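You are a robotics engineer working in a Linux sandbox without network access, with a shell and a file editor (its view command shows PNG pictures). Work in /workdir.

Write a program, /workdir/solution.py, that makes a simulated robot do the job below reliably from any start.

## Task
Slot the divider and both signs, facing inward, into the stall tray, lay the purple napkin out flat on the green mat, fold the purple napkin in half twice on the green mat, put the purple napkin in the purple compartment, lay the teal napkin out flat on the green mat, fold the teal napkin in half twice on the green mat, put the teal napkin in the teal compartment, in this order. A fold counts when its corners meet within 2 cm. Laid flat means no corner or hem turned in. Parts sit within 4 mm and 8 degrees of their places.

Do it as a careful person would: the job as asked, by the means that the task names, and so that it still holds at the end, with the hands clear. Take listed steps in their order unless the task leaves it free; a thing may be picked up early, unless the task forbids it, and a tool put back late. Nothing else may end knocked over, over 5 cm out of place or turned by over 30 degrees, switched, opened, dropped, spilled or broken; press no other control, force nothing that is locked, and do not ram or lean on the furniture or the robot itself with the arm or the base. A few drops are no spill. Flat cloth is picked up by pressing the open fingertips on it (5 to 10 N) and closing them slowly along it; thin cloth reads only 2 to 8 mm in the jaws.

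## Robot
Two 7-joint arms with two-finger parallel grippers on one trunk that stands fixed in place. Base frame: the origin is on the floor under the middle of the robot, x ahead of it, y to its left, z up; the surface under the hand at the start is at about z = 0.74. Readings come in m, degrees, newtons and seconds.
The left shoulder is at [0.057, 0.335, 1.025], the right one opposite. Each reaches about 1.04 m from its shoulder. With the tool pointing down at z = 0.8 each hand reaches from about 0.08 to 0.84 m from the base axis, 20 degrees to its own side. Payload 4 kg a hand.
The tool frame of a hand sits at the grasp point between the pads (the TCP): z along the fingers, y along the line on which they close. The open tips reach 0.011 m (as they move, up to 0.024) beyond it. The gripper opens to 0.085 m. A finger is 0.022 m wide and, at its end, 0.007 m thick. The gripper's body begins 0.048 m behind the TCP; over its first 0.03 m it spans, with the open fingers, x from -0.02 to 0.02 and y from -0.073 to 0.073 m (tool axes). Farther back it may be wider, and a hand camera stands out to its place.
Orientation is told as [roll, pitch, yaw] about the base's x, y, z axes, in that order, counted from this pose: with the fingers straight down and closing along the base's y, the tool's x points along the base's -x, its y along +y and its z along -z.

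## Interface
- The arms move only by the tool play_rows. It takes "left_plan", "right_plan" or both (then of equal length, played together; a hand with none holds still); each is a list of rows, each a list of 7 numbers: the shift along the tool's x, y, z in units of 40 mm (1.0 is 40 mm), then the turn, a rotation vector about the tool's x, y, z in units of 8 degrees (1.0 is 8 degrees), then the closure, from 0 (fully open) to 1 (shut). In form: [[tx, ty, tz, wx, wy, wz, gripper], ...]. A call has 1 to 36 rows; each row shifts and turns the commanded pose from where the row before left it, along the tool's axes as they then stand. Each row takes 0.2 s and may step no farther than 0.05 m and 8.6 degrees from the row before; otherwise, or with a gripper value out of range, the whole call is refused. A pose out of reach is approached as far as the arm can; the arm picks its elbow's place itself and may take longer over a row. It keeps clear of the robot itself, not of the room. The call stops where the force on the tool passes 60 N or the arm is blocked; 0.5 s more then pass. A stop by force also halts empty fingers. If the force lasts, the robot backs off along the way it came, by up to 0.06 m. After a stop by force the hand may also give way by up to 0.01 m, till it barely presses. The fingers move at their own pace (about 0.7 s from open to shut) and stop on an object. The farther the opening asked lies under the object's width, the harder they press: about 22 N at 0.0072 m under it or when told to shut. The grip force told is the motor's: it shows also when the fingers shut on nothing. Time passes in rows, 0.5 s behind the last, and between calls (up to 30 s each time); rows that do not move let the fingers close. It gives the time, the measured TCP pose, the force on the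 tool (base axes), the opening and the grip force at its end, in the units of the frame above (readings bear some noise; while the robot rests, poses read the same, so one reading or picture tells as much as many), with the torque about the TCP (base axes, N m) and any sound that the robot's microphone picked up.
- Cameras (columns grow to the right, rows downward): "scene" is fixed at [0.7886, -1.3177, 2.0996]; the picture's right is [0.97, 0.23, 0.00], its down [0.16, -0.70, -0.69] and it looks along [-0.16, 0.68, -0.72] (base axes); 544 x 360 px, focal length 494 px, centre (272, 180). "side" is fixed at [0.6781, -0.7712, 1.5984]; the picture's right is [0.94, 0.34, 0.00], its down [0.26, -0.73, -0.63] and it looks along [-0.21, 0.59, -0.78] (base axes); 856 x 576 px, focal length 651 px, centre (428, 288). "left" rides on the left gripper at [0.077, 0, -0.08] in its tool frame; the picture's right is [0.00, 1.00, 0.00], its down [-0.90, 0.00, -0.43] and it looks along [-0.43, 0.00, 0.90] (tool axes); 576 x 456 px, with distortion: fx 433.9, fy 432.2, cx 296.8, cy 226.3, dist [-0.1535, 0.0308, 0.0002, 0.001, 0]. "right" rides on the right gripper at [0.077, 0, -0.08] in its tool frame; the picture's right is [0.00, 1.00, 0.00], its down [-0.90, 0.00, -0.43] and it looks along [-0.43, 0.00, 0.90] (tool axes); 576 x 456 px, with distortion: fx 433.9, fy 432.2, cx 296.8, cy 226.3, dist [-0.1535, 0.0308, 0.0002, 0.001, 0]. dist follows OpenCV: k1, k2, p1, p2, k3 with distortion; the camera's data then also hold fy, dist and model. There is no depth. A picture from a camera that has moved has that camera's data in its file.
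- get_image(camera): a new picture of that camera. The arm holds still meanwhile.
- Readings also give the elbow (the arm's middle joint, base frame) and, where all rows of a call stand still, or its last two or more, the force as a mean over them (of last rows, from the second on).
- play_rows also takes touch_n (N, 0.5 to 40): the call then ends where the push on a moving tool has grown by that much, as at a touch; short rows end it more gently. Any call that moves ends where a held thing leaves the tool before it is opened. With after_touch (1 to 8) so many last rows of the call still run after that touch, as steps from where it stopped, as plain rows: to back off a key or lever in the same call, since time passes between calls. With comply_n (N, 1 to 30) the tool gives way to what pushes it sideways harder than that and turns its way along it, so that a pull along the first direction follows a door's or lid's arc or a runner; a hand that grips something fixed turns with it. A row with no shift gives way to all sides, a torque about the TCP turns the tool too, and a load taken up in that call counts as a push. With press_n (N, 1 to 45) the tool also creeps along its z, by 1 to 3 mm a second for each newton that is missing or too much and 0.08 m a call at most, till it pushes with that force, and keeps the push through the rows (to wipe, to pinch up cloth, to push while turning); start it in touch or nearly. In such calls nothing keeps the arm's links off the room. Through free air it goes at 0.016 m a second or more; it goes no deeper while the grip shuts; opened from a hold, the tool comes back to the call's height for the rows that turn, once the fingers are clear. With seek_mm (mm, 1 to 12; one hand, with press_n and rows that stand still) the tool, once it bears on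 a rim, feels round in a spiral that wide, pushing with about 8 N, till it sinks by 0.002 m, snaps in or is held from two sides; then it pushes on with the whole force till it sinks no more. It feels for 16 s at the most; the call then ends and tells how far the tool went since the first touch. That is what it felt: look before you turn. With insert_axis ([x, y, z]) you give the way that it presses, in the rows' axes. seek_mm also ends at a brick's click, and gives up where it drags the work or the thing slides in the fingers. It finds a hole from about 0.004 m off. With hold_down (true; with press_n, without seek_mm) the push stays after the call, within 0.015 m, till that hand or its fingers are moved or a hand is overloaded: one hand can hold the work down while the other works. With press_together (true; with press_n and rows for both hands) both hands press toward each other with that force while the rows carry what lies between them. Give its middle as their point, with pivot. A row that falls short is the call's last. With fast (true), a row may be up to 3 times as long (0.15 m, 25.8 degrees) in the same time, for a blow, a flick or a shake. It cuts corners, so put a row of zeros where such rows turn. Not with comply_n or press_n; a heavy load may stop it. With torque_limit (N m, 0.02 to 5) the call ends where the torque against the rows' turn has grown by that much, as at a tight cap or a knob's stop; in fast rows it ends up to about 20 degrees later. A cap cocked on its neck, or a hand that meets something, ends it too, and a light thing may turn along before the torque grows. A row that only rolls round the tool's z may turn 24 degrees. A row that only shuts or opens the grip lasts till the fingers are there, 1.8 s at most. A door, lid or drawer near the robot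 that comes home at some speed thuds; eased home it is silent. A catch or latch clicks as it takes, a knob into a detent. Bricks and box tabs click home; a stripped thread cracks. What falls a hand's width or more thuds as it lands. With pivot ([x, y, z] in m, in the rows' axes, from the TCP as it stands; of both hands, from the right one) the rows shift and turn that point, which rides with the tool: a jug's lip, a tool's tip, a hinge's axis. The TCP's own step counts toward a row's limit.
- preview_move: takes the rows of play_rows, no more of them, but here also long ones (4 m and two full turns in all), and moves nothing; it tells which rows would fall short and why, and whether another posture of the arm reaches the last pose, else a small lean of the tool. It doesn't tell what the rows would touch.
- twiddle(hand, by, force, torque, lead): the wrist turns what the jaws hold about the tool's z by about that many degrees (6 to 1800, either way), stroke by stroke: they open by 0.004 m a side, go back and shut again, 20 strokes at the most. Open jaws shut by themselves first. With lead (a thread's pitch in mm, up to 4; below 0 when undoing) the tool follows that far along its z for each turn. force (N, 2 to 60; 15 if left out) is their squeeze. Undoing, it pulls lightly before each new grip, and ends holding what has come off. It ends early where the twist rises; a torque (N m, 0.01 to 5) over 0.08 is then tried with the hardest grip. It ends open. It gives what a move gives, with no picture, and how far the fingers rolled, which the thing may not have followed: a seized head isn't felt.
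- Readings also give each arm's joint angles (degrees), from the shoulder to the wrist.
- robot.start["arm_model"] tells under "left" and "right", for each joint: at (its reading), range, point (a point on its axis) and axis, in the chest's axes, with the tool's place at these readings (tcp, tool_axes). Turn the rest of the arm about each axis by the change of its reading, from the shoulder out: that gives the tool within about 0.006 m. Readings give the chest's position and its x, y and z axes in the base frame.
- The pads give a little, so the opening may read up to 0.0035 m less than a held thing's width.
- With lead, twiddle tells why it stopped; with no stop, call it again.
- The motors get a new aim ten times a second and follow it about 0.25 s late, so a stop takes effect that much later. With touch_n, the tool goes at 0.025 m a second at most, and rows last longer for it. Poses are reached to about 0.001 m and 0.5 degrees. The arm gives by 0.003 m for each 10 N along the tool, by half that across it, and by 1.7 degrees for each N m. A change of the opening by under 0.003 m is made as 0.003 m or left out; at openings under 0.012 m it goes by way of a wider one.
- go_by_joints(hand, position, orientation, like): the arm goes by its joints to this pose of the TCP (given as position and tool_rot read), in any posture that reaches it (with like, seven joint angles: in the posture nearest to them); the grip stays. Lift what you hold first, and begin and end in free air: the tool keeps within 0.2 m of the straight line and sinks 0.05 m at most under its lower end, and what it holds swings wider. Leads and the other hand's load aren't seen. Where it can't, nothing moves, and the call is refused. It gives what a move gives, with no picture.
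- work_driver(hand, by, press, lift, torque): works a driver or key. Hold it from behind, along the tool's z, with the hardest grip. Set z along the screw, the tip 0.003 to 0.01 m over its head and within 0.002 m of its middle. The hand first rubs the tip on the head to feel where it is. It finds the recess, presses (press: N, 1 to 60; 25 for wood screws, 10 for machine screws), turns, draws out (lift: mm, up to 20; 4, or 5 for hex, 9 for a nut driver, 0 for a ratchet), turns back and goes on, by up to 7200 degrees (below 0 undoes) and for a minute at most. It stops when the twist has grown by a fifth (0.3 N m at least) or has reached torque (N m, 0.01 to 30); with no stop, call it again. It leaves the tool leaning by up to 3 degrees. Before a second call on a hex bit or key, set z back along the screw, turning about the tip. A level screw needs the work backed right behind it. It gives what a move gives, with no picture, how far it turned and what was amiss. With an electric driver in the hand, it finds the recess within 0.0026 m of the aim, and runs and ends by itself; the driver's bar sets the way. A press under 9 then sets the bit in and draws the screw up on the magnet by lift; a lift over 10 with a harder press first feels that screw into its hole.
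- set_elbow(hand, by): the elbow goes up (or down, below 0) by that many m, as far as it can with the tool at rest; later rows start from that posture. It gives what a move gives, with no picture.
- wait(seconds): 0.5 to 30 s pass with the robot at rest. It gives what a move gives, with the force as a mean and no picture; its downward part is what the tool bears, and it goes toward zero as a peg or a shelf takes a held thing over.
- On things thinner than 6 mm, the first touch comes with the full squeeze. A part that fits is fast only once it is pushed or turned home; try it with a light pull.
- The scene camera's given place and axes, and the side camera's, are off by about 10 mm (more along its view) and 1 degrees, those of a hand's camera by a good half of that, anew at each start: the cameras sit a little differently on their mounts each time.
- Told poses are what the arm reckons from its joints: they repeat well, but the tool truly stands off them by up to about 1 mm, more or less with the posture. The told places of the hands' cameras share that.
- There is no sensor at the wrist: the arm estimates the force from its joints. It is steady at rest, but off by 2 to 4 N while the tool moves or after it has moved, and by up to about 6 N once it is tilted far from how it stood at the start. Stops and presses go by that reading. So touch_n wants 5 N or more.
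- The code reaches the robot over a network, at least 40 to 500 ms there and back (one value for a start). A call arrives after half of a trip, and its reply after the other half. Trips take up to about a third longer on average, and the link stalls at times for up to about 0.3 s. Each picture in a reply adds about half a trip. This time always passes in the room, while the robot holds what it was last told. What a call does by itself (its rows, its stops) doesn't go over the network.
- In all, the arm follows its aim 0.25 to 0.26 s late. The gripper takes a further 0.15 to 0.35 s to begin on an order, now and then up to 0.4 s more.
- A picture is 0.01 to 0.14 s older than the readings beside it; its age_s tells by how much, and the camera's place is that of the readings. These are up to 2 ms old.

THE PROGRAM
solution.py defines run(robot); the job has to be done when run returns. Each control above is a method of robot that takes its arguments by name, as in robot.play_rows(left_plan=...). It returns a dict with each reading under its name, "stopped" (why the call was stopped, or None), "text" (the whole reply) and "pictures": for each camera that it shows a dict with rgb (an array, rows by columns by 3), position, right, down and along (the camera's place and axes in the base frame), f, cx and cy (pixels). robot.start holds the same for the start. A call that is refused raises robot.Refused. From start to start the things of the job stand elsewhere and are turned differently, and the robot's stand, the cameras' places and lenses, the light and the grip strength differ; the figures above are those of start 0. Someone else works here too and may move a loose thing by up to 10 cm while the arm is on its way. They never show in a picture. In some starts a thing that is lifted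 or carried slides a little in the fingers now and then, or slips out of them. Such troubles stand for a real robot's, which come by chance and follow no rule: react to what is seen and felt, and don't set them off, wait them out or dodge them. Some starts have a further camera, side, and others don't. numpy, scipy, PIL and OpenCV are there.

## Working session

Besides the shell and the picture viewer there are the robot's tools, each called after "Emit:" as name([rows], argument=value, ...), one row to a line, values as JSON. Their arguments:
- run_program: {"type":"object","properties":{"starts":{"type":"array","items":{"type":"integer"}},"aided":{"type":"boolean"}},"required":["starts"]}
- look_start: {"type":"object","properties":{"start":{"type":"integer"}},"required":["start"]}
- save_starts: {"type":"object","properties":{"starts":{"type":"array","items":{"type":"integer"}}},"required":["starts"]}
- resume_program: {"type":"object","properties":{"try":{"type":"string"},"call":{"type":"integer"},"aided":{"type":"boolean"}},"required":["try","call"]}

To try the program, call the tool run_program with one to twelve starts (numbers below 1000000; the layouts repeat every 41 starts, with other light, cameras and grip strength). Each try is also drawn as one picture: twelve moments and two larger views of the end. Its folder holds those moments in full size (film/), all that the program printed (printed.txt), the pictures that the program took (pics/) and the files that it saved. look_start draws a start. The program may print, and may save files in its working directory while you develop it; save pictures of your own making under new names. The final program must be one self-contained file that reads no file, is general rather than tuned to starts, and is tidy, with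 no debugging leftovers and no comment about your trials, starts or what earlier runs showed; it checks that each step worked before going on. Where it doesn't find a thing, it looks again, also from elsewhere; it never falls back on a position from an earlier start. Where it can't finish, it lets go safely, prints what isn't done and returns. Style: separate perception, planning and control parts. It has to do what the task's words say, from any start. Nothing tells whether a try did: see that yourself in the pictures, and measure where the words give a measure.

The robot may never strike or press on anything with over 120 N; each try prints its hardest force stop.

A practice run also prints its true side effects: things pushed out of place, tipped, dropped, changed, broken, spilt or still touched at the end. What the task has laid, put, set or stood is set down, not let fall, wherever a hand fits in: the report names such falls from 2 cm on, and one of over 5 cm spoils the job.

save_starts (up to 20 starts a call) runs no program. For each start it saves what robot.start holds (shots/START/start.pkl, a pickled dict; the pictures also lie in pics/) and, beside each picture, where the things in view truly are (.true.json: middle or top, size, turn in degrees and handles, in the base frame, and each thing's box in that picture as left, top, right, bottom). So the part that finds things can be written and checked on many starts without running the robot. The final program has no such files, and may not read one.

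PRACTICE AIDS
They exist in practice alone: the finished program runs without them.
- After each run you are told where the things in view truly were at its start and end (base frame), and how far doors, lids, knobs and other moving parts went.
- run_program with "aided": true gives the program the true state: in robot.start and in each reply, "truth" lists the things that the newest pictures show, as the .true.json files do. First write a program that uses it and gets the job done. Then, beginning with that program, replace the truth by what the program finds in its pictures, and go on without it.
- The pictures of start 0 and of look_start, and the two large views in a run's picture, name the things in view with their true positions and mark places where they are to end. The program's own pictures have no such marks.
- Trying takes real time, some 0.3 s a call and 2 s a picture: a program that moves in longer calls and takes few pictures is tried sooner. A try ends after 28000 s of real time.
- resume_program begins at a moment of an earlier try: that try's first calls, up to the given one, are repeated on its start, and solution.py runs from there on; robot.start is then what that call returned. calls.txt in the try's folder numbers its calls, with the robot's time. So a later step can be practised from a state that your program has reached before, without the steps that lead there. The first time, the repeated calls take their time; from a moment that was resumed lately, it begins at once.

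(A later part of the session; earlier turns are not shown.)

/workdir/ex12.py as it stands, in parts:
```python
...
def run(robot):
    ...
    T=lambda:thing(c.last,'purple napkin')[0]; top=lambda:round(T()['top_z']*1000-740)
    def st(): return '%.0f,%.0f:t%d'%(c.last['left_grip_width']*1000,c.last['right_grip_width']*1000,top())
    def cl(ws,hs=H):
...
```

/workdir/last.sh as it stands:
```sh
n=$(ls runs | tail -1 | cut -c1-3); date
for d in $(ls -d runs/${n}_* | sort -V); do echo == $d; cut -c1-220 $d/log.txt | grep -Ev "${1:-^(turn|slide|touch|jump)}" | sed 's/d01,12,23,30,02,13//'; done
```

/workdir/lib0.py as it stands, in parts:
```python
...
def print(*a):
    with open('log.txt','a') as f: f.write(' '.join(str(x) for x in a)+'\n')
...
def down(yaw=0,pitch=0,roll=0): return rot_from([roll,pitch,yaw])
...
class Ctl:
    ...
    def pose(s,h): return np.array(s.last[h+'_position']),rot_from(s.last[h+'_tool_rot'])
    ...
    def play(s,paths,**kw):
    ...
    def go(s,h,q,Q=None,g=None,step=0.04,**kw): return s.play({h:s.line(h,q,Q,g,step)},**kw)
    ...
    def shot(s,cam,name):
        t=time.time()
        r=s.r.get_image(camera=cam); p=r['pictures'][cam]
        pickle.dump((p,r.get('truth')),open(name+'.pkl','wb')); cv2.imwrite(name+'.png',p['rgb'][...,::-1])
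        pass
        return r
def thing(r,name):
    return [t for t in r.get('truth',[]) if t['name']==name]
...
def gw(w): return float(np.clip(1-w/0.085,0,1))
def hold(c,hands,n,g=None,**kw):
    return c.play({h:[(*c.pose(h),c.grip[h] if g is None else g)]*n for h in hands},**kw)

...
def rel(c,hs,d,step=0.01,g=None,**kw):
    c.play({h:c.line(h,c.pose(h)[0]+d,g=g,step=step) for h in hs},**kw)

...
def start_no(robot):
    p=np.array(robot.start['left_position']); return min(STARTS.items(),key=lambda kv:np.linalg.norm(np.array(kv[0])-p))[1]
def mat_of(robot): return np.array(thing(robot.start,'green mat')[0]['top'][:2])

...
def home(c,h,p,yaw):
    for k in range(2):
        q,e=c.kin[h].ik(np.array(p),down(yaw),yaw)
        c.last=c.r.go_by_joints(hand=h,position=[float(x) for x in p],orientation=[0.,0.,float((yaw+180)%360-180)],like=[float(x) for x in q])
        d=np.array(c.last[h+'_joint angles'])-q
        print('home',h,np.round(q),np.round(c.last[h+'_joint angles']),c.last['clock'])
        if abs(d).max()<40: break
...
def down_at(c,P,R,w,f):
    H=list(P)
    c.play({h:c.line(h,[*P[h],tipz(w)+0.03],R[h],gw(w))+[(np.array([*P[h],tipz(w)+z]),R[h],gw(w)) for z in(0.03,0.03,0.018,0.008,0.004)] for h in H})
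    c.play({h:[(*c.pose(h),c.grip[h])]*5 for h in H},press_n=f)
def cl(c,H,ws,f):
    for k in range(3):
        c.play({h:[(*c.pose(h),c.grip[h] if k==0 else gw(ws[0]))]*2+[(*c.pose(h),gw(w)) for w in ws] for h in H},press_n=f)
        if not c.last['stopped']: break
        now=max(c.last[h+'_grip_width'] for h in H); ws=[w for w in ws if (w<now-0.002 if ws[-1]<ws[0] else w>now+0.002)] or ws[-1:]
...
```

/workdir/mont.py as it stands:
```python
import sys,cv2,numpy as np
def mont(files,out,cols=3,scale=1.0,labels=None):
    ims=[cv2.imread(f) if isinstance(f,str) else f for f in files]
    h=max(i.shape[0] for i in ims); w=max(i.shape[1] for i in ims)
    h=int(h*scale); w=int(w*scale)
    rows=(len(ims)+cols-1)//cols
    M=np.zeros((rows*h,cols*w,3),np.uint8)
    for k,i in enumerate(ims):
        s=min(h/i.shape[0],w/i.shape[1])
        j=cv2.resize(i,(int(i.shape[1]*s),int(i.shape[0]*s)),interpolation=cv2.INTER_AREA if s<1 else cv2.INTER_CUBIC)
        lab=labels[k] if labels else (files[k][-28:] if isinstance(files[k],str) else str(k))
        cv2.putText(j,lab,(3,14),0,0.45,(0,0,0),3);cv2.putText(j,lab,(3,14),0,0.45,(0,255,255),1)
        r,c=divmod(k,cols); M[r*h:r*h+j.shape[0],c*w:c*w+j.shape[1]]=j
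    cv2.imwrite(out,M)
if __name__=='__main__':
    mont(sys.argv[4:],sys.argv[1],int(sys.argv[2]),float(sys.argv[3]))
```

Emit:
run_program(starts=[1,3,4,8,9,10,11,13,14,17,18,19], aided=true)

```text
start 1: the program ran to its end; ended at 118 s after 44 calls; force stops 0; side effects: none; picture: runs/017_start1/film.png
truly, at the start (base frame, m): plywood divider middle [0.662, -0.141, 0.767], turned -115.0 degrees; stall sign middle [0.643, -0.079, 0.776], turned -115.0 degrees; stall sign middle [0.602, -0.166, 0.776], turned -115.0 degrees; purple napkin middle [0.37, 0.29, 0.74], its own corners [[0.23, 0.43, 0.74], [0.23, 0.15, 0.74], [0.51, 0.15, 0.74], [0.51, 0.43, 0.74]], 100% lying open; green mat top [0.4, -0.035, 0.74], turned -90.0 degrees; purple compartment top [0.33, -0.37, 0.745], turned -90.0 degrees; teal napkin middle [0.67, 0.29, 0.74], its own corners [[0.53, 0.43, 0.74], [0.53, 0.15, 0.74], [0.81, 0.15, 0.74], [0.81, 0.43, 0.74]], 100% lying open; teal compartment top [0.521, -0.37, 0.745], turned -90.0 degrees; sign block middle [0.642, -0.132, 0.75], turned -115.0 degrees; stall tray middle [0.435, -0.37, 0.757], turned -90.0 degrees
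truly, at the end (base frame, m): plywood divider middle [0.662, -0.141, 0.767], turned -115.0 degrees; stall sign middle [0.643, -0.079, 0.776], turned -115.0 degrees; stall sign middle [0.603, -0.166, 0.776], turned -115.0 degrees; purple napkin middle [0.41, -0.098, 0.758], its own corners [[0.293, -0.001, 0.763], [0.395, -0.194, 0.773], [0.428, -0.224, 0.742], [0.44, -0.05, 0.74]], 32% lying open; green mat top [0.4, -0.035, 0.74], turned -90.0 degrees; purple compartment top [0.33, -0.37, 0.745], turned -90.0 degrees; teal napkin middle [0.67, 0.29, 0.74], its own corners [[0.53, 0.43, 0.74], [0.53, 0.15, 0.74], [0.81, 0.15, 0.74], [0.81, 0.43, 0.74]], 100% lying open; teal compartment top [0.521, -0.37, 0.745], turned -90.0 degrees; sign block middle [0.642, -0.132, 0.75], turned -115.0 degrees; stall tray middle [0.435, -0.37, 0.757], turned -90.0 degrees

start 3: the program ran to its end; ended at 266 s after 109 calls; force stops 0; side effects: none; picture: runs/017_start3/film.png
truly, at the start (base frame, m): plywood divider middle [0.665, -0.106, 0.767], turned -82.0 degrees; stall sign middle [0.614, -0.065, 0.776], turned -82.0 degrees; stall sign middle [0.628, -0.16, 0.776], turned -82.0 degrees; purple napkin middle [0.37, 0.29, 0.74], its own corners [[0.23, 0.43, 0.74], [0.23, 0.15, 0.74], [0.51, 0.15, 0.74], [0.51, 0.43, 0.74]], 100% lying open; green mat top [0.4, -0.035, 0.74], turned -90.0 degrees; purple compartment top [0.331, -0.37, 0.745], turned -90.0 degrees; teal napkin middle [0.67, 0.29, 0.74], its own corners [[0.53, 0.43, 0.74], [0.53, 0.15, 0.74], [0.81, 0.15, 0.74], [0.81, 0.43, 0.74]], 100% lying open; teal compartment top [0.522, -0.37, 0.745], turned -90.0 degrees; stall tray middle [0.435, -0.37, 0.757], turned -90.0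 degrees; sign block middle [0.643, -0.109, 0.75], turned -82.0 degrees
truly, at the end (base frame, m): plywood divider middle [0.665, -0.106, 0.767], turned -82.0 degrees; stall sign middle [0.614, -0.065, 0.776], turned -82.0 degrees; stall sign middle [0.628, -0.16, 0.776], turned -82.0 degrees; purple napkin middle [0.324, -0.381, 0.752], its own corners [[0.259, -0.317, 0.748], [0.273, -0.324, 0.745], [0.262, -0.316, 0.745], [0.272, -0.316, 0.746]], 19% lying open; green mat top [0.4, -0.035, 0.74], turned -90.0 degrees; purple compartment top [0.331, -0.371, 0.745], turned -90.0 degrees; teal napkin middle [0.392, -0.035, 0.74], its own corners [[0.278, 0.1, 0.74], [0.284, -0.18, 0.74], [0.513, -0.167, 0.74], [0.497, 0.112, 0.74]], 83% lying open; teal compartment top [0.522, -0.37, 0.745], turned -90.0 degrees; sign block middle [0.643, -0.109, 0.75], turned -82.0 degrees; stall tray middle [0.435, -0.37, 0.757], turned -90.0 degrees

start 4: the program ran to its end; ended at 132 s after 47 calls; force stops 0; side effects: none; picture: runs/017_start4/film.png
truly, at the start (base frame, m): plywood divider middle [0.662, 0.003, 0.767], turned -88.0 degrees; stall sign middle [0.617, 0.05, 0.776], turned -88.0 degrees; stall sign middle [0.619, -0.046, 0.776], turned -88.0 degrees; purple napkin middle [0.37, 0.39, 0.74], its own corners [[0.23, 0.53, 0.74], [0.23, 0.25, 0.74], [0.51, 0.25, 0.74], [0.51, 0.53, 0.74]], 100% lying open; green mat top [0.4, 0.065, 0.74], turned -90.0 degrees; purple compartment top [0.33, -0.27, 0.745], turned -90.0 degrees; teal napkin middle [0.67, 0.39, 0.74], its own corners [[0.53, 0.53, 0.74], [0.53, 0.25, 0.74], [0.81, 0.25, 0.74], [0.81, 0.53, 0.74]], 100% lying open; teal compartment top [0.521, -0.27, 0.745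], turned -90.0 degrees; sign block middle [0.64, 0.003, 0.75], turned -88.0 degrees; stall tray middle [0.435, -0.27, 0.757], turned -90.0 degrees
truly, at the end (base frame, m): plywood divider middle [0.662, 0.003, 0.767], turned -88.0 degrees; stall sign middle [0.617, 0.05, 0.776], turned -88.0 degrees; stall sign middle [0.619, -0.046, 0.776], turned -88.0 degrees; purple napkin middle [0.411, 0.007, 0.758], its own corners [[0.311, 0.107, 0.74], [0.391, -0.084, 0.749], [0.41, -0.11, 0.74], [0.451, 0.055, 0.741]], 29% lying open; green mat top [0.4, 0.065, 0.74], turned -90.0 degrees; purple compartment top [0.33, -0.27, 0.745], turned -90.0 degrees; teal napkin middle [0.67, 0.39, 0.74], its own corners [[0.53, 0.53, 0.74], [0.53, 0.25, 0.74], [0.81, 0.25, 0.74], [0.81, 0.53, 0.74]], 100% lying open; teal compartment top [0.521, -0.27, 0.745], turned -90.0 degrees; sign block middle [0.64, 0.003, 0.75], turned -88.0 degrees; stall tray middle [0.435, -0.27, 0.757], turned -90.0 degrees

start 8: the program ran to its end; ended at 315 s after 141 calls; force stops 0; side effects: none; picture: runs/017_start8/film.png
truly, at the start (base frame, m): plywood divider middle [0.715, -0.056, 0.767], turned -96.0 degrees; stall sign middle [0.676, -0.003, 0.776], turned -96.0 degrees; stall sign middle [0.666, -0.099, 0.776], turned -96.0 degrees; purple napkin middle [0.42, 0.34, 0.74], its own corners [[0.28, 0.48, 0.74], [0.28, 0.2, 0.74], [0.56, 0.2, 0.74], [0.56, 0.48, 0.74]], 100% lying open; green mat top [0.45, 0.015, 0.74], turned -90.0 degrees; purple compartment top [0.381, -0.32, 0.745], turned -90.0 degrees; teal napkin middle [0.72, 0.34, 0.74], its own corners [[0.58, 0.48, 0.74], [0.58, 0.2, 0.74], [0.86, 0.2, 0.74], [0.86, 0.48, 0.74]], 100%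 lying open; teal compartment top [0.572, -0.32, 0.745], turned -90.0 degrees; stall tray middle [0.485, -0.32, 0.757], turned -90.0 degrees; sign block middle [0.693, -0.054, 0.75], turned -96.0 degrees
truly, at the end (base frame, m): plywood divider middle [0.715, -0.056, 0.767], turned -96.0 degrees; stall sign middle [0.676, -0.003, 0.776], turned -96.0 degrees; stall sign middle [0.666, -0.099, 0.776], turned -96.0 degrees; purple napkin middle [0.372, -0.332, 0.751], its own corners [[0.313, -0.266, 0.749], [0.321, -0.277, 0.747], [0.325, -0.271, 0.748], [0.324, -0.261, 0.753]], 19% lying open; green mat top [0.45, 0.015, 0.74], turned -90.0 degrees; purple compartment top [0.381, -0.32, 0.745], turned -90.0 degrees; teal napkin middle [0.562, -0.331, 0.751], its own corners [[0.488, -0.279, 0.745], [0.517, -0.262, 0.745], [0.493, -0.268, 0.745], [0.517, -0.262, 0.746]], 20% lying open; teal compartment top [0.572, -0.32, 0.745], turned -90.0 degrees; stall tray middle [0.485, -0.32, 0.757], turned -90.0 degrees; sign block middle [0.693, -0.054, 0.75], turned -96.0 degrees

start 9: the program ran to its end; ended at 109 s after 44 calls; force stops 0; side effects: none; picture: runs/017_start9/film.png
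truly, at the start (base frame, m): plywood divider middle [0.713, -0.058, 0.767], turned -89.0 degrees; stall sign middle [0.669, -0.01, 0.776], turned -89.0 degrees; stall sign middle [0.67, -0.106, 0.776], turned -89.0 degrees; purple napkin middle [0.42, 0.34, 0.74], its own corners [[0.28, 0.48, 0.74], [0.28, 0.2, 0.74], [0.56, 0.2, 0.74], [0.56, 0.48, 0.74]], 100% lying open; green mat top [0.45, 0.015, 0.74], turned -90.0 degrees; purple compartment top [0.38, -0.32, 0.745], turned -90.0 degrees; teal napkin middle [0.72, 0.34, 0.74], its own corners [[0.58, 0.48, 0.74], [0.58, 0.2, 0.74], [0.86, 0.2, 0.74], [0.86, 0.48, 0.74]], 100% lying open; teal compartment top [0.571, -0.32, 0.745], turned -90.0 degrees; stall tray middle [0.485, -0.32, 0.757], turned -90.0 degrees; sign block middle [0.691, -0.058, 0.75], turned -89.0 degrees
truly, at the end (base frame, m): plywood divider middle [0.713, -0.058, 0.767], turned -89.0 degrees; stall sign middle [0.669, -0.01, 0.776], turned -89.0 degrees; stall sign middle [0.67, -0.106, 0.776], turned -89.0 degrees; purple napkin middle [0.464, -0.041, 0.762], its own corners [[0.39, 0.081, 0.74], [0.457, -0.12, 0.804], [0.434, -0.13, 0.743], [0.462, 0.009, 0.74]], 28% lying open; green mat top [0.45, 0.015, 0.74], turned -90.0 degrees; purple compartment top [0.38, -0.32, 0.745], turned -90.0 degrees; teal napkin middle [0.72, 0.34, 0.74], its own corners [[0.58, 0.48, 0.74], [0.58, 0.2, 0.74], [0.86, 0.2, 0.74], [0.86, 0.48, 0.74]], 100% lying open; teal compartment top [0.571, -0.32, 0.745], turned -90.0 degrees; sign block middle [0.691, -0.058, 0.75], turned -89.0 degrees; stall tray middle [0.485, -0.32, 0.757], turned -90.0 degrees

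start 10: the program ran to its end; ended at 115 s after 44 calls; force stops 0; side effects: none; picture: runs/017_start10/film.png
truly, at the start (base frame, m): plywood divider middle [0.712, -0.179, 0.767], turned -104.0 degrees; stall sign middle [0.68, -0.122, 0.776], turned -104.0 degrees; stall sign middle [0.658, -0.215, 0.776], turned -104.0 degrees; purple napkin middle [0.42, 0.24, 0.74], its own corners [[0.28, 0.38, 0.74], [0.28, 0.1, 0.74], [0.56, 0.1, 0.74], [0.56, 0.38, 0.74]], 100% lying open; green mat top [0.45, -0.085, 0.74], turned -90.0 degrees; purple compartment top [0.38, -0.42, 0.745], turned -90.0 degrees; teal napkin middle [0.72, 0.24, 0.74], its own corners [[0.58, 0.38, 0.74], [0.58, 0.1, 0.74], [0.86, 0.1, 0.74], [0.86, 0.38, 0.74]], 100% lying open; teal compartment top [0.571, -0.42, 0.745], turned -90.0 degrees; sign block middle [0.69, -0.173, 0.75], turned -104.0 degrees; stall tray middle [0.485, -0.42, 0.757], turned -90.0 degrees
truly, at the end (base frame, m): plywood divider middle [0.712, -0.179, 0.767], turned -104.0 degrees; stall sign middle [0.68, -0.122, 0.776], turned -104.0 degrees; stall sign middle [0.658, -0.215, 0.776], turned -104.0 degrees; purple napkin middle [0.466, -0.146, 0.753], its own corners [[0.379, -0.008, 0.74], [0.458, -0.245, 0.775], [0.484, -0.282, 0.74], [0.506, -0.117, 0.74]], 33% lying open; green mat top [0.45, -0.085, 0.74], turned -90.0 degrees; purple compartment top [0.38, -0.42, 0.745], turned -90.0 degrees; teal napkin middle [0.72, 0.24, 0.74], its own corners [[0.58, 0.38, 0.74], [0.58, 0.1, 0.74], [0.86, 0.1, 0.74], [0.86, 0.38, 0.74]], 100% lying open; teal compartment top [0.571, -0.42, 0.745], turned -90.0 degrees; sign block middle [0.69, -0.173, 0.75], turned -104.0 degrees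; stall tray middle [0.485, -0.42, 0.757], turned -90.0 degrees

start 11: the program ran to its end; ended at 262 s after 117 calls; force stops 0; side effects: none; picture: runs/017_start11/film.png
truly, at the start (base frame, m): plywood divider middle [0.658, -0.113, 0.767], turned -85.0 degrees; stall sign middle [0.61, -0.069, 0.776], turned -85.0 degrees; stall sign middle [0.619, -0.164, 0.776], turned -85.0 degrees; purple napkin middle [0.385, 0.296, 0.74], its own corners [[0.247, 0.438, 0.74], [0.243, 0.158, 0.74], [0.523, 0.154, 0.74], [0.527, 0.434, 0.74]], 100% lying open; green mat top [0.4, -0.035, 0.74], turned -90.0 degrees; purple compartment top [0.331, -0.37, 0.745], turned -90.0 degrees; teal napkin middle [0.67, 0.29, 0.74], its own corners [[0.53, 0.43, 0.74], [0.53, 0.15, 0.74], [0.81, 0.15, 0.74], [0.81, 0.43, 0.74]], 100% lying open; teal compartment top [0.522, -0.37, 0.745], turned -90.0 degrees; sign block middle [0.637, -0.115, 0.75], turned -85.0 degrees; stall tray middle [0.435, -0.37, 0.757], turned -90.0 degrees
truly, at the end (base frame, m): plywood divider middle [0.658, -0.113, 0.767], turned -85.0 degrees; stall sign middle [0.61, -0.069, 0.776], turned -85.0 degrees; stall sign middle [0.619, -0.164, 0.776], turned -85.0 degrees; purple napkin middle [0.502, -0.163, 0.747], its own corners [[0.499, -0.12, 0.756], [0.416, -0.187, 0.752], [0.516, -0.122, 0.743], [0.503, -0.141, 0.744]], 12% lying open; green mat top [0.4, -0.035, 0.74], turned -90.0 degrees; purple compartment top [0.331, -0.37, 0.745], turned -90.0 degrees; teal napkin middle [0.408, 0.027, 0.757], its own corners [[0.404, 0.146, 0.74], [0.299, -0.023, 0.742], [0.445, -0.061, 0.743], [0.392, 0.123, 0.74]], 35% lying open; teal compartment top [0.522,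 -0.37, 0.745], turned -90.0 degrees; sign block middle [0.637, -0.115, 0.75], turned -85.0 degrees; stall tray middle [0.435, -0.37, 0.757], turned -90.0 degrees

start 13: the program ran to its end; ended at 288 s after 137 calls; force stops 0; side effects: none; picture: runs/017_start13/film.png
truly, at the start (base frame, m): plywood divider middle [0.667, -0.008, 0.767], turned -96.0 degrees; stall sign middle [0.628, 0.044, 0.776], turned -96.0 degrees; stall sign middle [0.619, -0.051, 0.776], turned -96.0 degrees; purple napkin middle [0.37, 0.39, 0.74], its own corners [[0.23, 0.53, 0.74], [0.23, 0.25, 0.74], [0.51, 0.25, 0.74], [0.51, 0.53, 0.74]], 100% lying open; green mat top [0.4, 0.065, 0.74], turned -90.0 degrees; purple compartment top [0.33, -0.27, 0.745], turned -90.0 degrees; teal napkin middle [0.67, 0.39, 0.74], its own corners [[0.53, 0.53, 0.74], [0.53, 0.25, 0.74], [0.81, 0.25, 0.74], [0.81, 0.53, 0.74]], 100% lying open; teal compartment top [0.521, -0.27, 0.745], turned -90.0 degrees; stall tray middle [0.435, -0.27, 0.757], turned -90.0 degrees; sign block middle [0.645, -0.006, 0.75], turned -96.0 degrees
truly, at the end (base frame, m): plywood divider middle [0.667, -0.008, 0.767], turned -96.0 degrees; stall sign middle [0.628, 0.044, 0.776], turned -96.0 degrees; stall sign middle [0.619, -0.051, 0.776], turned -96.0 degrees; purple napkin middle [0.326, -0.272, 0.75], its own corners [[0.244, -0.235, 0.746], [0.264, -0.219, 0.745], [0.276, -0.201, 0.745], [0.273, -0.199, 0.746]], 22% lying open; green mat top [0.4, 0.065, 0.74], turned -90.0 degrees; purple compartment top [0.331, -0.27, 0.745], turned -90.0 degrees; teal napkin middle [0.515, -0.279, 0.752], its own corners [[0.437, -0.228, 0.745], [0.466, -0.218, 0.745], [0.448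, -0.221, 0.745], [0.466, -0.206, 0.746]], 21% lying open; teal compartment top [0.522, -0.27, 0.745], turned -90.0 degrees; stall tray middle [0.435, -0.27, 0.757], turned -90.0 degrees; sign block middle [0.645, -0.006, 0.75], turned -96.0 degrees

start 14: the program ran to its end; ended at 116 s after 44 calls; force stops 0; side effects: none; picture: runs/017_start14/film.png
truly, at the start (base frame, m): plywood divider middle [0.663, 0.003, 0.767], turned -86.0 degrees; stall sign middle [0.616, 0.047, 0.776], turned -86.0 degrees; stall sign middle [0.623, -0.048, 0.776], turned -86.0 degrees; purple napkin middle [0.37, 0.39, 0.74], its own corners [[0.23, 0.53, 0.74], [0.23, 0.25, 0.74], [0.51, 0.25, 0.74], [0.51, 0.53, 0.74]], 100% lying open; green mat top [0.4, 0.065, 0.74], turned -90.0 degrees; purple compartment top [0.331, -0.27, 0.745], turned -90.0 degrees; teal napkin middle [0.67, 0.39, 0.74], its own corners [[0.53, 0.53, 0.74], [0.53, 0.25, 0.74], [0.81, 0.25, 0.74], [0.81, 0.53, 0.74]], 100% lying open; teal compartment top [0.522, -0.27, 0.745], turned -90.0 degrees; stall tray middle [0.435, -0.27, 0.757], turned -90.0 degrees; sign block middle [0.641, 0.001, 0.75], turned -86.0 degrees
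truly, at the end (base frame, m): plywood divider middle [0.663, 0.003, 0.767], turned -86.0 degrees; stall sign middle [0.616, 0.047, 0.776], turned -86.0 degrees; stall sign middle [0.623, -0.048, 0.776], turned -86.0 degrees; purple napkin middle [0.395, 0.065, 0.741], its own corners [[0.279, 0.207, 0.74], [0.28, -0.073, 0.74], [0.512, -0.076, 0.74], [0.512, 0.204, 0.74]], 86% lying open; green mat top [0.4, 0.065, 0.74], turned -90.0 degrees; purple compartment top [0.331, -0.27, 0.745], turned -90.0 degrees; teal napkin middle [0.67, 0.39, 0.74], its own corners [[0.53, 0.53, 0.74], [0.53, 0.25, 0.74], [0.81, 0.25, 0.74], [0.81, 0.53, 0.74]], 100% lying open; teal compartment top [0.522, -0.27, 0.745], turned -90.0 degrees; sign block middle [0.641, 0.001, 0.75], turned -86.0 degrees; stall tray middle [0.435, -0.27, 0.757], turned -90.0 degrees

start 17: the program ran to its end; ended at 275 s after 113 calls; force stops 0; side effects: none; picture: runs/017_start17/film.png
truly, at the start (base frame, m): plywood divider middle [0.662, -0.124, 0.767], turned -103.0 degrees; stall sign middle [0.63, -0.068, 0.776], turned -103.0 degrees; stall sign middle [0.609, -0.161, 0.776], turned -103.0 degrees; purple napkin middle [0.37, 0.29, 0.74], its own corners [[0.23, 0.43, 0.74], [0.23, 0.15, 0.74], [0.51, 0.15, 0.74], [0.51, 0.43, 0.74]], 100% lying open; green mat top [0.4, -0.035, 0.74], turned -90.0 degrees; purple compartment top [0.33, -0.37, 0.745], turned -90.0 degrees; teal napkin middle [0.67, 0.29, 0.74], its own corners [[0.53, 0.43, 0.74], [0.53, 0.15, 0.74], [0.81, 0.15, 0.74], [0.81, 0.43, 0.74]], 100% lying open; teal compartment top [0.521, -0.37, 0.745], turned -90.0 degrees; sign block middle [0.641, -0.119, 0.75], turned -103.0 degrees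; stall tray middle [0.435, -0.37, 0.757], turned -90.0 degrees
truly, at the end (base frame, m): plywood divider middle [0.662, -0.124, 0.767], turned -103.0 degrees; stall sign middle [0.63, -0.068, 0.776], turned -103.0 degrees; stall sign middle [0.609, -0.161, 0.776], turned -103.0 degrees; purple napkin middle [0.319, -0.384, 0.749], its own corners [[0.251, -0.327, 0.746], [0.263, -0.32, 0.745], [0.252, -0.322, 0.746], [0.265, -0.318, 0.746]], 20% lying open; green mat top [0.4, -0.035, 0.74], turned -90.0 degrees; purple compartment top [0.33, -0.37, 0.745], turned -90.0 degrees; teal napkin middle [0.395, -0.031, 0.74], its own corners [[0.286, 0.113, 0.74], [0.281, -0.165, 0.74], [0.501, -0.177, 0.74], [0.514, 0.103, 0.74]], 84% lying open; teal compartment top [0.521, -0.37, 0.745], turned -90.0 degrees; sign block middle [0.641, -0.119, 0.75], turned -103.0 degrees; stall tray middle [0.435, -0.37, 0.757], turned -90.0 degrees

start 18: the program ran to its end; ended at 242 s after 112 calls; force stops 0; side effects: none; picture: runs/017_start18/film.png
truly, at the start (base frame, m): plywood divider middle [0.712, 0.155, 0.767], turned -90.0 degrees; stall sign middle [0.668, 0.203, 0.776], turned -90.0 degrees; stall sign middle [0.668, 0.107, 0.776], turned -90.0 degrees; purple napkin middle [0.42, 0.54, 0.74], its own corners [[0.28, 0.68, 0.74], [0.28, 0.4, 0.74], [0.56, 0.4, 0.74], [0.56, 0.68, 0.74]], 100% lying open; green mat top [0.45, 0.215, 0.74], turned -90.0 degrees; purple compartment top [0.381, -0.12, 0.745], turned -90.0 degrees; teal napkin middle [0.72, 0.54, 0.74], its own corners [[0.58, 0.68, 0.74], [0.58, 0.4, 0.74], [0.86, 0.4, 0.74], [0.86, 0.68, 0.74]], 100% lying open; teal compartment top [0.572, -0.12, 0.745],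 turned -90.0 degrees; stall tray middle [0.485, -0.12, 0.757], turned -90.0 degrees
truly, at the end (base frame, m): plywood divider middle [0.712, 0.155, 0.767], turned -90.0 degrees; stall sign middle [0.668, 0.203, 0.776], turned -90.0 degrees; stall sign middle [0.668, 0.107, 0.776], turned -90.0 degrees; purple napkin middle [0.375, -0.134, 0.751], its own corners [[0.303, -0.079, 0.751], [0.323, -0.077, 0.745], [0.316, -0.064, 0.745], [0.316, -0.071, 0.746]], 20% lying open; green mat top [0.45, 0.215, 0.74], turned -90.0 degrees; purple compartment top [0.381, -0.12, 0.745], turned -90.0 degrees; teal napkin middle [0.446, 0.214, 0.74], its own corners [[0.329, 0.355, 0.74], [0.328, 0.075, 0.74], [0.557, 0.109, 0.74], [0.567, 0.35, 0.74]], 85% lying open; teal compartment top [0.572, -0.12, 0.745], turned -90.0 degrees; sign block middle [0.69, 0.155, 0.75], turned -90.0 degrees; stall tray middle [0.485, -0.12, 0.757], turned -90.0 degrees

start 19: the program ran to its end; ended at 106 s after 43 calls; force stops 0; side effects: none; picture: runs/017_start19/film.png
truly, at the start (base frame, m): plywood divider middle [0.713, -0.063, 0.767], turned -90.0 degrees; stall sign middle [0.669, -0.014, 0.776], turned -90.0 degrees; stall sign middle [0.668, -0.11, 0.776], turned -90.0 degrees; purple napkin middle [0.42, 0.34, 0.74], its own corners [[0.28, 0.48, 0.74], [0.28, 0.2, 0.74], [0.56, 0.2, 0.74], [0.56, 0.48, 0.74]], 100% lying open; green mat top [0.45, 0.015, 0.74], turned -90.0 degrees; purple compartment top [0.38, -0.32, 0.745], turned -90.0 degrees; teal napkin middle [0.72, 0.34, 0.74], its own corners [[0.58, 0.48, 0.74], [0.58, 0.2, 0.74], [0.86, 0.2, 0.74], [0.86, 0.48, 0.74]], 100% lying open; teal compartment top [0.571, -0.32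, 0.745], turned -90.0 degrees; stall tray middle [0.485, -0.32, 0.757], turned -90.0 degrees; sign block middle [0.691, -0.063, 0.75], turned -90.0 degrees
truly, at the end (base frame, m): plywood divider middle [0.713, -0.063, 0.767], turned -90.0 degrees; stall sign middle [0.669, -0.014, 0.776], turned -90.0 degrees; stall sign middle [0.668, -0.11, 0.776], turned -90.0 degrees; purple napkin middle [0.457, -0.046, 0.753], its own corners [[0.403, 0.094, 0.74], [0.442, -0.142, 0.75], [0.483, -0.2, 0.747], [0.509, -0.012, 0.74]], 34% lying open; green mat top [0.45, 0.015, 0.74], turned -90.0 degrees; purple compartment top [0.38, -0.32, 0.745], turned -90.0 degrees; teal napkin middle [0.72, 0.34, 0.74], its own corners [[0.58, 0.48, 0.74], [0.58, 0.2, 0.74], [0.86, 0.2, 0.74], [0.86, 0.48, 0.74]], 100% lying open; teal compartment top [0.571, -0.32, 0.745], turned -90.0 degrees; sign block middle [0.691, -0.063, 0.75], turned -90.0 degrees; stall tray middle [0.485, -0.32, 0.757], turned -90.0 degrees
```

```bash
cd /workdir && ./last.sh '^(turn|slide|touch|jump|home)|  END|held thing left' | cut -c1-120
```

```text
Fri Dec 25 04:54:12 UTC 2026
== runs/017_start1
# purple F 0 V 0 high
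[61] l [0.3885, -0.162, 0.8083] [0.1, -0.1, -90.3] F [0.2, 0.7, -1.3] w 0.0851 err 0.004 
slid [-0.011  0.001] rot 0.0 [280 280 280 280] 1.0
top 16 16 [0.0, 0.002]
  w [0.0, 0.002]
FOLD1 (-95,116,23) (6,-76,33) (39,-106,2) (51,67,0) top 64 0.32 MAX [ 54 154]
bad fold
== runs/017_start3
# purple F 1 V 1 high
slid [-0.012  0.001] rot -0.4 [280 280 280 280] 1.0
top 16 21 [0.0015, 0.002]
FOLD1 (-5,142,1) (2,-136,1) (7,-142,0) (-5,137,0) top 18 0.45 MAX [5 7]
top 35 [0.002]
FOLD2 (-4,2,3) (6,-6,0) (-5,1,1) (3,1,1) top 38 0.21 MAX 13
top 36 [0.0025]
FINAL (-7,1,8) (6,-5,5) (-4,2,5) (5,2,6) top 29 0.19 MAX 15
[-0.007 -0.011]
# teal F 3 V 2 low
leg1 [0.042 0.332] rot 2.0 [279 280 279 280] 1.0
slid [-0.009 -0.001] rot 2.3 [278 279 280 279] 1.0
top 0 0 [0.0, 0.0]
  w [0.0, 0.0]
FOLD1 (-114,133,0) (-109,-146,0) (120,-133,0) (103,145,0) top 0 0.83 MAX [219 229]
bad fold
== runs/017_start4
# purple F 2 V 2 low
slid [-0.009  0.002] rot 0.2 [276 276 280 279] 1.0
top 19 18 [0.0, 0.0015]
  w [0.0, 0.0015]
FOLD1 (-79,115,0) (0,-76,9) (19,-102,0) (60,63,1) top 70 0.29 MAX [ 33 149]
bad fold
== runs/017_start8
# purple F 3 V 3 low
slid [-0.01   0.001] rot 0.0 [280 280 280 280] 1.0
top 0 15 [0.0022, 0.0022]
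[82] r [0.4406, -0.0998, 0.8991] [-0.2, 0.4, 90.0] F [-0.8, 0.4, -2.3] w 0.0022 err 0.0049 
FOLD1 (0,138,0) (-2,-140,0) (-4,-138,0) (6,140,0) top 10 0.47 MAX [2 7]
top 16 [0.0025, 0.0022]
[129] l [0.4599, 0.0143, 0.8979] [0.6, -6.6, -0.3] F [0.2, -1.1, -0.6] w 0.0025 err 0.0065 
[129] r [0.5506, 0.0148, 0.8975] [0.3, -7.7, -179.9] F [0.8, 2.0, -0.7] w 0.0022 err 0.0068 
FOLD2 (-3,3,1) (1,-6,0) (0,-1,1) (2,4,1) top 10 0.21 MAX 12
top 24 [0.0025]
[164] r [0.4763, -0.0867, 0.8136] [-14.3, -0.3, 179.8] F [0.8, 2.8, -2.2] w 0.0022 err 0.005 
FINAL (-7,2,9) (0,-8,7) (4,-2,8) (3,7,13) top 38 0.19 MAX 17
[-0.009 -0.012]
# teal F 1 V 0 high
leg1 [0.002 0.329] rot 1.6 [278 269 280 280] 1.0
slid [-0.007  0.002] rot 0.7 [277 269 280 280] 1.0
top 18 21 [0.0014, 0.0014]
FOLD1 (-10,132,0) (12,-142,1) (-11,-134,0) (9,143,0) top 19 0.46 MAX [22 25]
top 33 [0.0022]
[266] r [0.5018, 0.0189, 0.8974] [0.2, -0.5, -179.7] F [0.3, 1.9, -2.3] w 0.0022 err 0.0072 
FOLD2 (-17,-11,0) (13,4,0) (-8,0,0) (12,7,0) top 26 0.22 MAX 35
top 34 [0.0029]
FINAL (-15,-11,5) (13,5,5) (-10,0,5) (13,5,6) top 40 0.2 MAX 33
[-0.01  -0.011]
== runs/017_start9
# purple F 0 V 1 high
slid [-0.01  0.  ] rot 0.0 [280 280 280 280] 1.0
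top 17 21 [0.0004, 0.0016]
  w [0.0, 0.0016]
FOLD1 (-45,121,0) (21,-80,64) (-1,-90,3) (26,48,0) top 74 0.28 MAX [ 65 101]
bad fold
== runs/017_start10
# purple F 1 V 2 high
[61] l [0.4392, -0.2115, 0.8062] [-0.1, 0.0, -90.0] F [0.6, 0.2, -0.5] w 0.0852 err 0.0049 
slid [-0.01  0.  ] rot 0.0 [280 280 280 280] 1.0
top 18 21 [0.0, 0.0016]
  w [0.0, 0.0016]
FOLD1 (-77,154,0) (1,-82,35) (27,-119,0) (49,45,0) top 39 0.33 MAX [ 57 141]
bad fold
== runs/017_start11
# purple F 2 V 3 low
slid [-0.009  0.002] rot -0.8 [280 280 280 279] 1.0
top 16 17 [0.0016, 0.0]
  w [0.0016, 0.0]
FOLD1 (22,112,0) (-100,-96,0) (76,-88,0) (1,73,1) top 45 0.38 MAX [ 44 177]
top 39 [0.0024, 0.0]
[127] l [0.4109, 0.0373, 0.8999] [-0.2, -6.6, 0.1] F [0.5, -0.9, -2.7] w 0.002 err 0.0045 
[127] r [0.4969, 0.0255, 0.8994] [-0.1, -7.5, -179.8] F [0.2, -0.9, -0.9] w 0.0 err 0.0051 
  w [0.002, 0.0]
FOLD2 (-9,12,33) (-56,15,0) (76,-5,0) (-11,-22,22) top 33 0.19 MAX 134
top 34 [0.0]
FINAL (-9,12,34) (-55,15,0) (76,-5,0) (-10,-23,22) top 34 0.19 MAX 133
[0.057 0.292]
# teal F 0 V 0 high
leg1 [-0.001  0.326] rot 0.0 [280 279 280 280] 1.0
slid [-0.008  0.007] rot -1.5 [254 274 280 280] 1.0
top 12 15 [0.0016, 0.002]
FOLD1 (19,99,0) (-86,-69,2) (60,-107,3) (7,76,0) top 66 0.35 MAX [ 25 150]
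bad fold
== runs/017_start13
# purple F 3 V 0 low
slid [-0.012  0.001] rot 0.0 [280 280 280 280] 1.0
top 0 13 [0.0016, 0.0016]
FOLD1 (1,139,1) (0,-140,1) (-1,-140,0) (0,139,0) top 6 0.46 MAX [1 1]
top 28 [0.002]
[111] r [0.4473, 0.0656, 0.8995] [0.0, 0.1, 179.8] F [-0.7, 1.2, 1.0] w 0.002 err 0.0052 
FOLD2 (-5,-3,2) (0,-3,0) (2,1,1) (1,4,1) top 18 0.23 MAX 10
top 31 [0.0016]
FINAL (-20,-21,6) (0,-5,5) (12,12,5) (9,14,6) top 30 0.22 MAX 47
[-0.004 -0.002]
# teal F 1 V 1 high
leg1 [0.001 0.33 ] rot 2.8 [279 278 280 279] 1.0
slid [-0.007  0.001] rot 2.9 [280 278 280 280] 1.0
top 17 21 [0.0016, 0.0016]
FOLD1 (-11,131,0) (9,-146,0) (-11,-131,0) (12,147,0) top 17 0.49 MAX [25 28]
top 32 [0.002]
[244] r [0.4281, 0.0653, 0.9006] [0.1, -0.1, -180.0] F [0.1, 1.0, 1.5] w 0.002 err 0.0042 
FOLD2 (-16,-10,0) (14,1,0) (-7,-4,0) (9,11,0) top 27 0.23 MAX 33
top 25 [0.002]
FINAL (-17,-9,5) (11,0,5) (-6,-2,5) (11,12,6) top 30 0.21 MAX 36
[-0.006 -0.009]
== runs/017_start14
# purple F 0 V 2 high
slid [-0.006  0.001] rot 0.2 [280 280 280 280] 1.0
top 15 14 [0.0, 0.0]
[92] r [0.3939, -0.0468, 0.9064] [0.0, -0.1, 89.8] F [-0.7, 1.3, -0.3] w 0.0 err 0.0047 
  w [0.0, 0.0]
FOLD1 (-116,141,0) (-115,-138,0) (116,-141,0) (116,138,0) top 15 0.86 MAX [232 233]
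bad fold
== runs/017_start17
# purple F 1 V 3 high
slid [-0.012 -0.002] rot -0.6 [280 280 280 280] 1.0
top 17 27 [0.0015, 0.0015]
FOLD1 (-3,137,1) (4,-143,1) (-8,-137,0) (7,143,0) top 14 0.48 MAX [11 13]
top 23 [0.0021, 0.0021]
[129] l [0.4113, -0.0329, 0.8984] [0.1, -6.6, -0.4] F [0.8, 1.0, -1.8] w 0.0021 err 0.0063 
[129] r [0.4999, -0.0319, 0.8995] [0.0, -7.3, 179.7] F [-1.0, 0.8, 1.2] w 0.0021 err 0.005 
FOLD2 (-7,-4,2) (5,0,0) (-3,0,1) (6,4,1) top 19 0.22 MAX 16
top 24 [0.0021]
FINAL (-7,-5,6) (5,1,5) (-6,0,6) (8,3,6) top 26 0.19 MAX 17
[-0.011 -0.014]
# teal F 3 V 0 low
leg1 [0.01  0.323] rot -0.9 [279 274 280 280] 1.0
[217] l [0.3911, -0.1611, 0.8077] [-0.1, -0.3, -90.2] F [2.5, -1.1, -2.1] w 0.0849 err 0.0045 
slid [-0.005  0.003] rot -1.1 [279 274 280 279] 1.0
top 0 0 [0.0, 0.0]
  w [0.0, 0.0]
FOLD1 (-109,144,0) (-114,-133,0) (105,-145,0) (118,134,0) top 1 0.84 MAX [220 228]
bad fold
== runs/017_start18
# purple F 2 V 0 low
slid [-0.007  0.002] rot 0.2 [280 280 280 280] 1.0
[57] r [0.4419, 0.1032, 0.7854] [0.0, 0.1, 89.8] F [-0.7, 0.0, 0.0] w 0.0172 err 0.0053 
top 16 19 [0.0016, 0.0016]
[81] l [0.5481, 0.3332, 0.7757] [-21.9, -0.2, -90.2] F [2.1, 1.6, 1.1] w 0.0016 err 0.0121 
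[81] r [0.5427, 0.0959, 0.7792] [21.9, -0.1, 89.9] F [-1.1, -0.4, -0.8] w 0.0016 err 0.0189 
     TXT right hand out of reach, approached as far as the arm can: row 24 (row 24: joint 4 at its end (1 is at the shou
[83] l [0.5531, 0.3326, 0.7769] [-21.9, -0.2, -90.2] F [1.4, 1.6, 0.2] w 0.0136 err 0.0205 
[83] r [0.5449, 0.0951, 0.7798] [21.7, -0.3, 89.9] F [-0.6, 0.5, -0.3] w 0.0136 err 0.0228 
     TXT right hand out of reach, approached as far as the arm can: row 1 (row 1: joint 4 at its end (1 is at the should
FOLD1 (-2,141,1) (3,-138,1) (3,-141,0) (-3,138,0) top 12 0.47 MAX [3 3]
top 38 [0.002]
[104] r [0.4904, 0.2137, 0.8978] [0.1, -0.2, 179.8] F [-0.1, -0.3, 0.5] w 0.002 err 0.0071 
FOLD2 (-10,-6,8) (7,-2,0) (0,6,1) (3,2,1) top 35 0.21 MAX 19
top 32 [0.002]
FINAL (-11,-6,11) (8,-4,5) (1,8,5) (1,1,6) top 34 0.2 MAX 20
[-0.006 -0.014]
# teal F 0 V 1 high
leg1 [0.184 0.326] rot 0.0 [280 280 280 280] 1.0
slid [-0.006  0.009] rot 2.7 [280 274 242 280] 1.0
top 0 0 [0.0, 0.0]
[220] r [0.4468, 0.1036, 0.9061] [0.1, -0.1, 89.6] F [-0.5, 1.6, 0.6] w 0.0 err 0.0051 
  w [0.0, 0.0]
[228] l [0.5495, 0.328, 0.7773] [-21.8, -0.2, -90.2] F [2.3, 0.9, 0.8] w 0.0 err 0.0117 
[228] r [0.5397, 0.1022, 0.7835] [21.7, -0.3, 89.8] F [-1.2, -0.5, 0.1] w 0.0 err 0.0233 
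     TXT right hand out of reach, approached as far as the arm can: row 25 (row 25: joint 4 at its end (1 is at the shou
[230] l [0.5543, 0.3281, 0.7783] [-21.8, -0.2, -90.2] F [1.2, 0.8, 1.1] w 0.014 err 0.0202 
[230] r [0.5419, 0.1014, 0.7831] [21.5, -0.4, 89.8] F [-0.1, -0.2, -0.4] w 0.014 err 0.0231 
     TXT right hand out of reach, approached as far as the arm can: row 1 (row 1: joint 4 at its end (1 is at the should
FOLD1 (-116,132,0) (-117,-147,0) (111,-113,0) (121,127,0) top 0 0.85 MAX [231 238]
bad fold
== runs/017_start19
# purple F 3 V 1 low
slid [-0.008  0.001] rot -0.2 [280 280 280 280] 1.0
top 0 10 [0.0, 0.0015]
[86] r [0.442, -0.1021, 0.9001] [0.0, -0.1, 90.2] F [1.2, 0.0, -1.5] w 0.0015 err 0.004 
  w [0.0, 0.0015]
FOLD1 (-56,159,0) (-17,-76,10) (23,-135,7) (49,53,0) top 60 0.34 MAX [ 71 146]
bad fold
```

```bash
cd /workdir/runs && python3 - <<'EOF'
import sys; sys.path.insert(0,'/workdir')
from mont import mont
import cv2
F=[];L=[]
for s,n in [(1,'p'),(9,'p'),(10,'p'),(14,'p'),(4,'p'),(19,'p'),(13,'p'),(3,'p')]:
    for k in ['l1','l2','r1','r2']:
        F.append(cv2.imread(f'017_start{s}/{n}_{k}.png')[170:456,150:440]);L.append(f'{s} {k}')
mont(F,'../v/a.jpg',8,0.85,L)
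EOF
```

```text
(no output)
```

View /workdir/v/a.jpg

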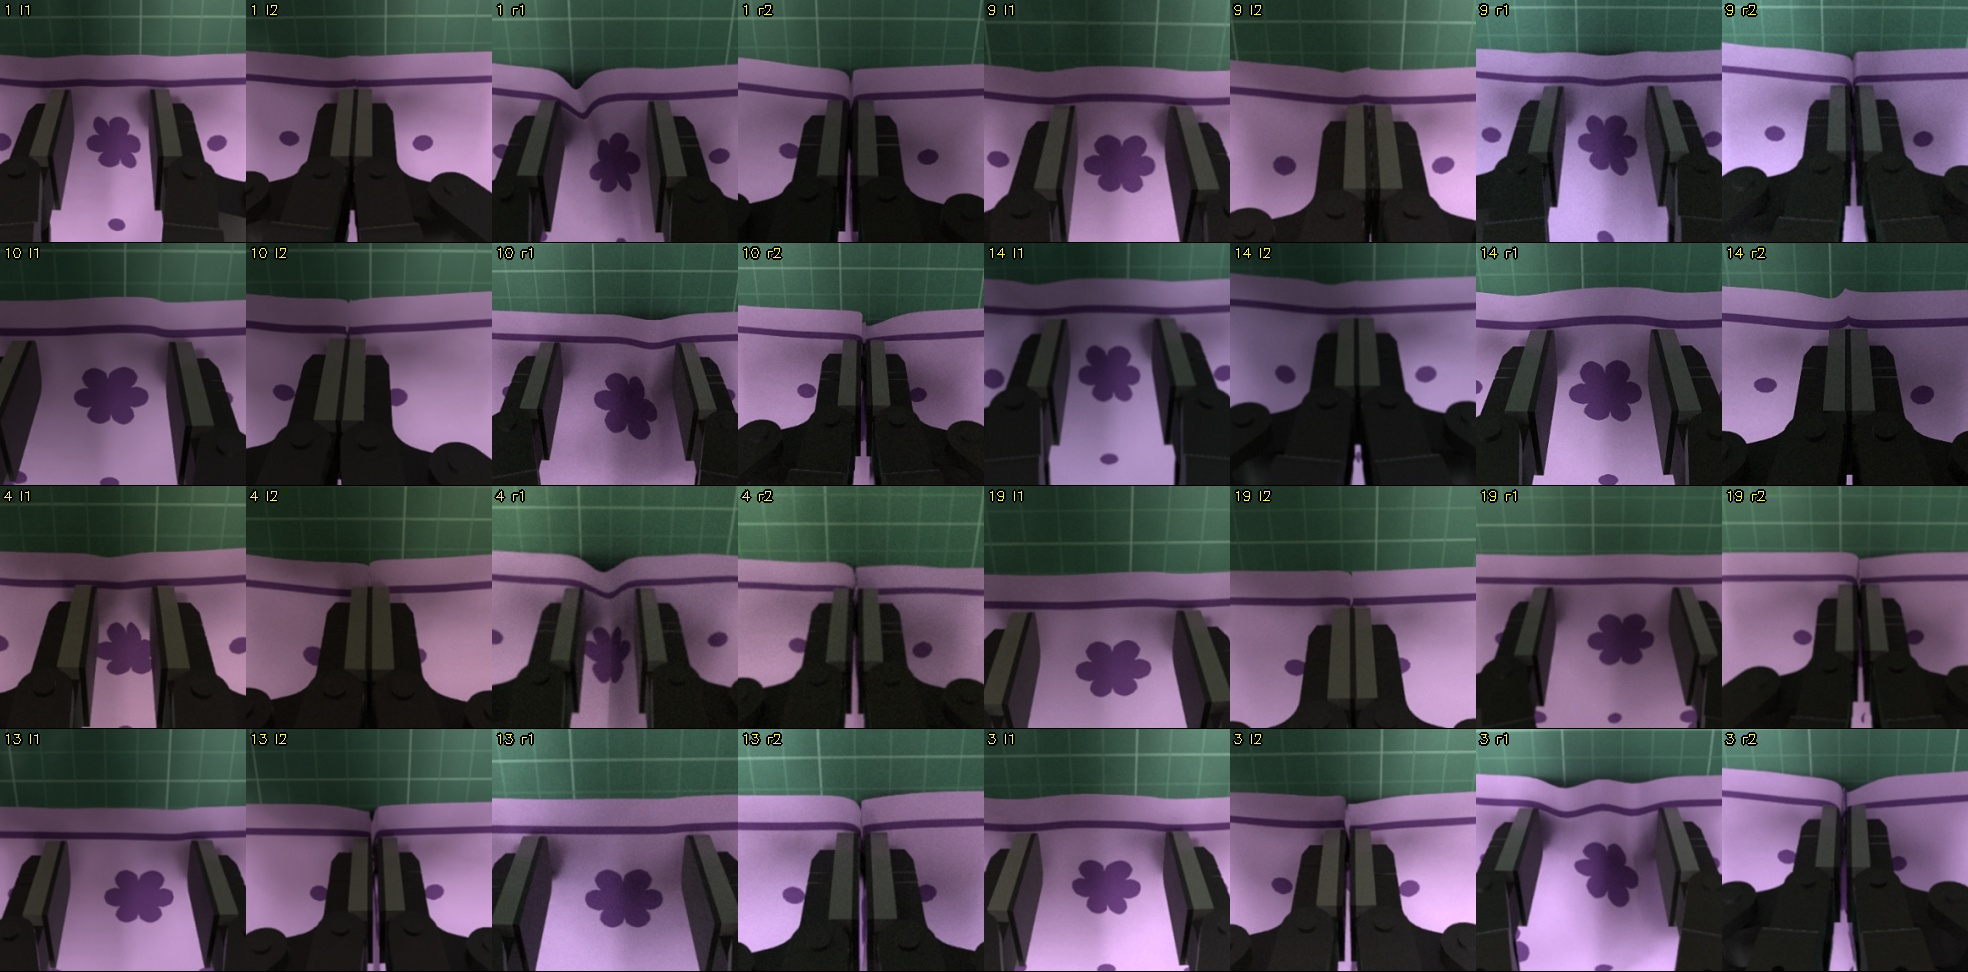

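```bash
cd /workdir
cat > ex15.py <<'EOF'
SS=[1,3,4,13,14,17,2,6]
@safe
def run(robot):
    c=Ctl(robot); s=start_no(robot); m=mat_of(robot); X=np.array([1.,0]); Y=np.array([0,1.]); i=SS.index(s)
    A=[np.array(thing(robot.start,n+' napkin')[0]['centre'][:2]) for n in('purple','teal')]
    home(c,'left',[A[0][0]+0.13,A[0][1],1.0],270); h='left'; H=[h]
    w=(0.030,0.044)[i%2]; conds=[(f,dw) for dw in(0.004,0.012) for f in(6,10,15,22)]
    k=0
    for a in A:
        for sx,sy in((1,-1),(-1,1),(1,1),(-1,-1)):
            f,dw=conds[(k+i//2*2+(k//4)*0+i//2//2)%8]; k+=1
            P=a+[sx*0.085,sy*0.118]
            c.go(h,[*P,0.83],down(270),gw(w))
            down_at(c,{h:P},{h:down(270)},w,f); hold(c,H,3,press_n=f); z=c.last['left_position'][2]; F=c.last['left_wrist_force'][2]
            ws=list(np.arange(w-dw,0.003,-dw))+[0,0]
            c.play({h:[(*c.pose(h),c.grip[h])]*2+[(c.pose(h)[0]-np.array([sx*(w-x)/2,0,0]),c.pose(h)[1],gw(x)) for x in ws]},press_n=f)
            if c.last['stopped']: cl(c,H,[0,0],f)
            print('T',w,f,dw,k,z,F,c.last['left_grip_width']); c.shot('left','k%d'%k)
            rel(c,H,[0,0,0.004],g=gw(0.014)); rel(c,H,[0,0,0.06],step=0.03)
EOF
cat lib0.py ex15.py > solution.py
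```

```text
(no output)
```

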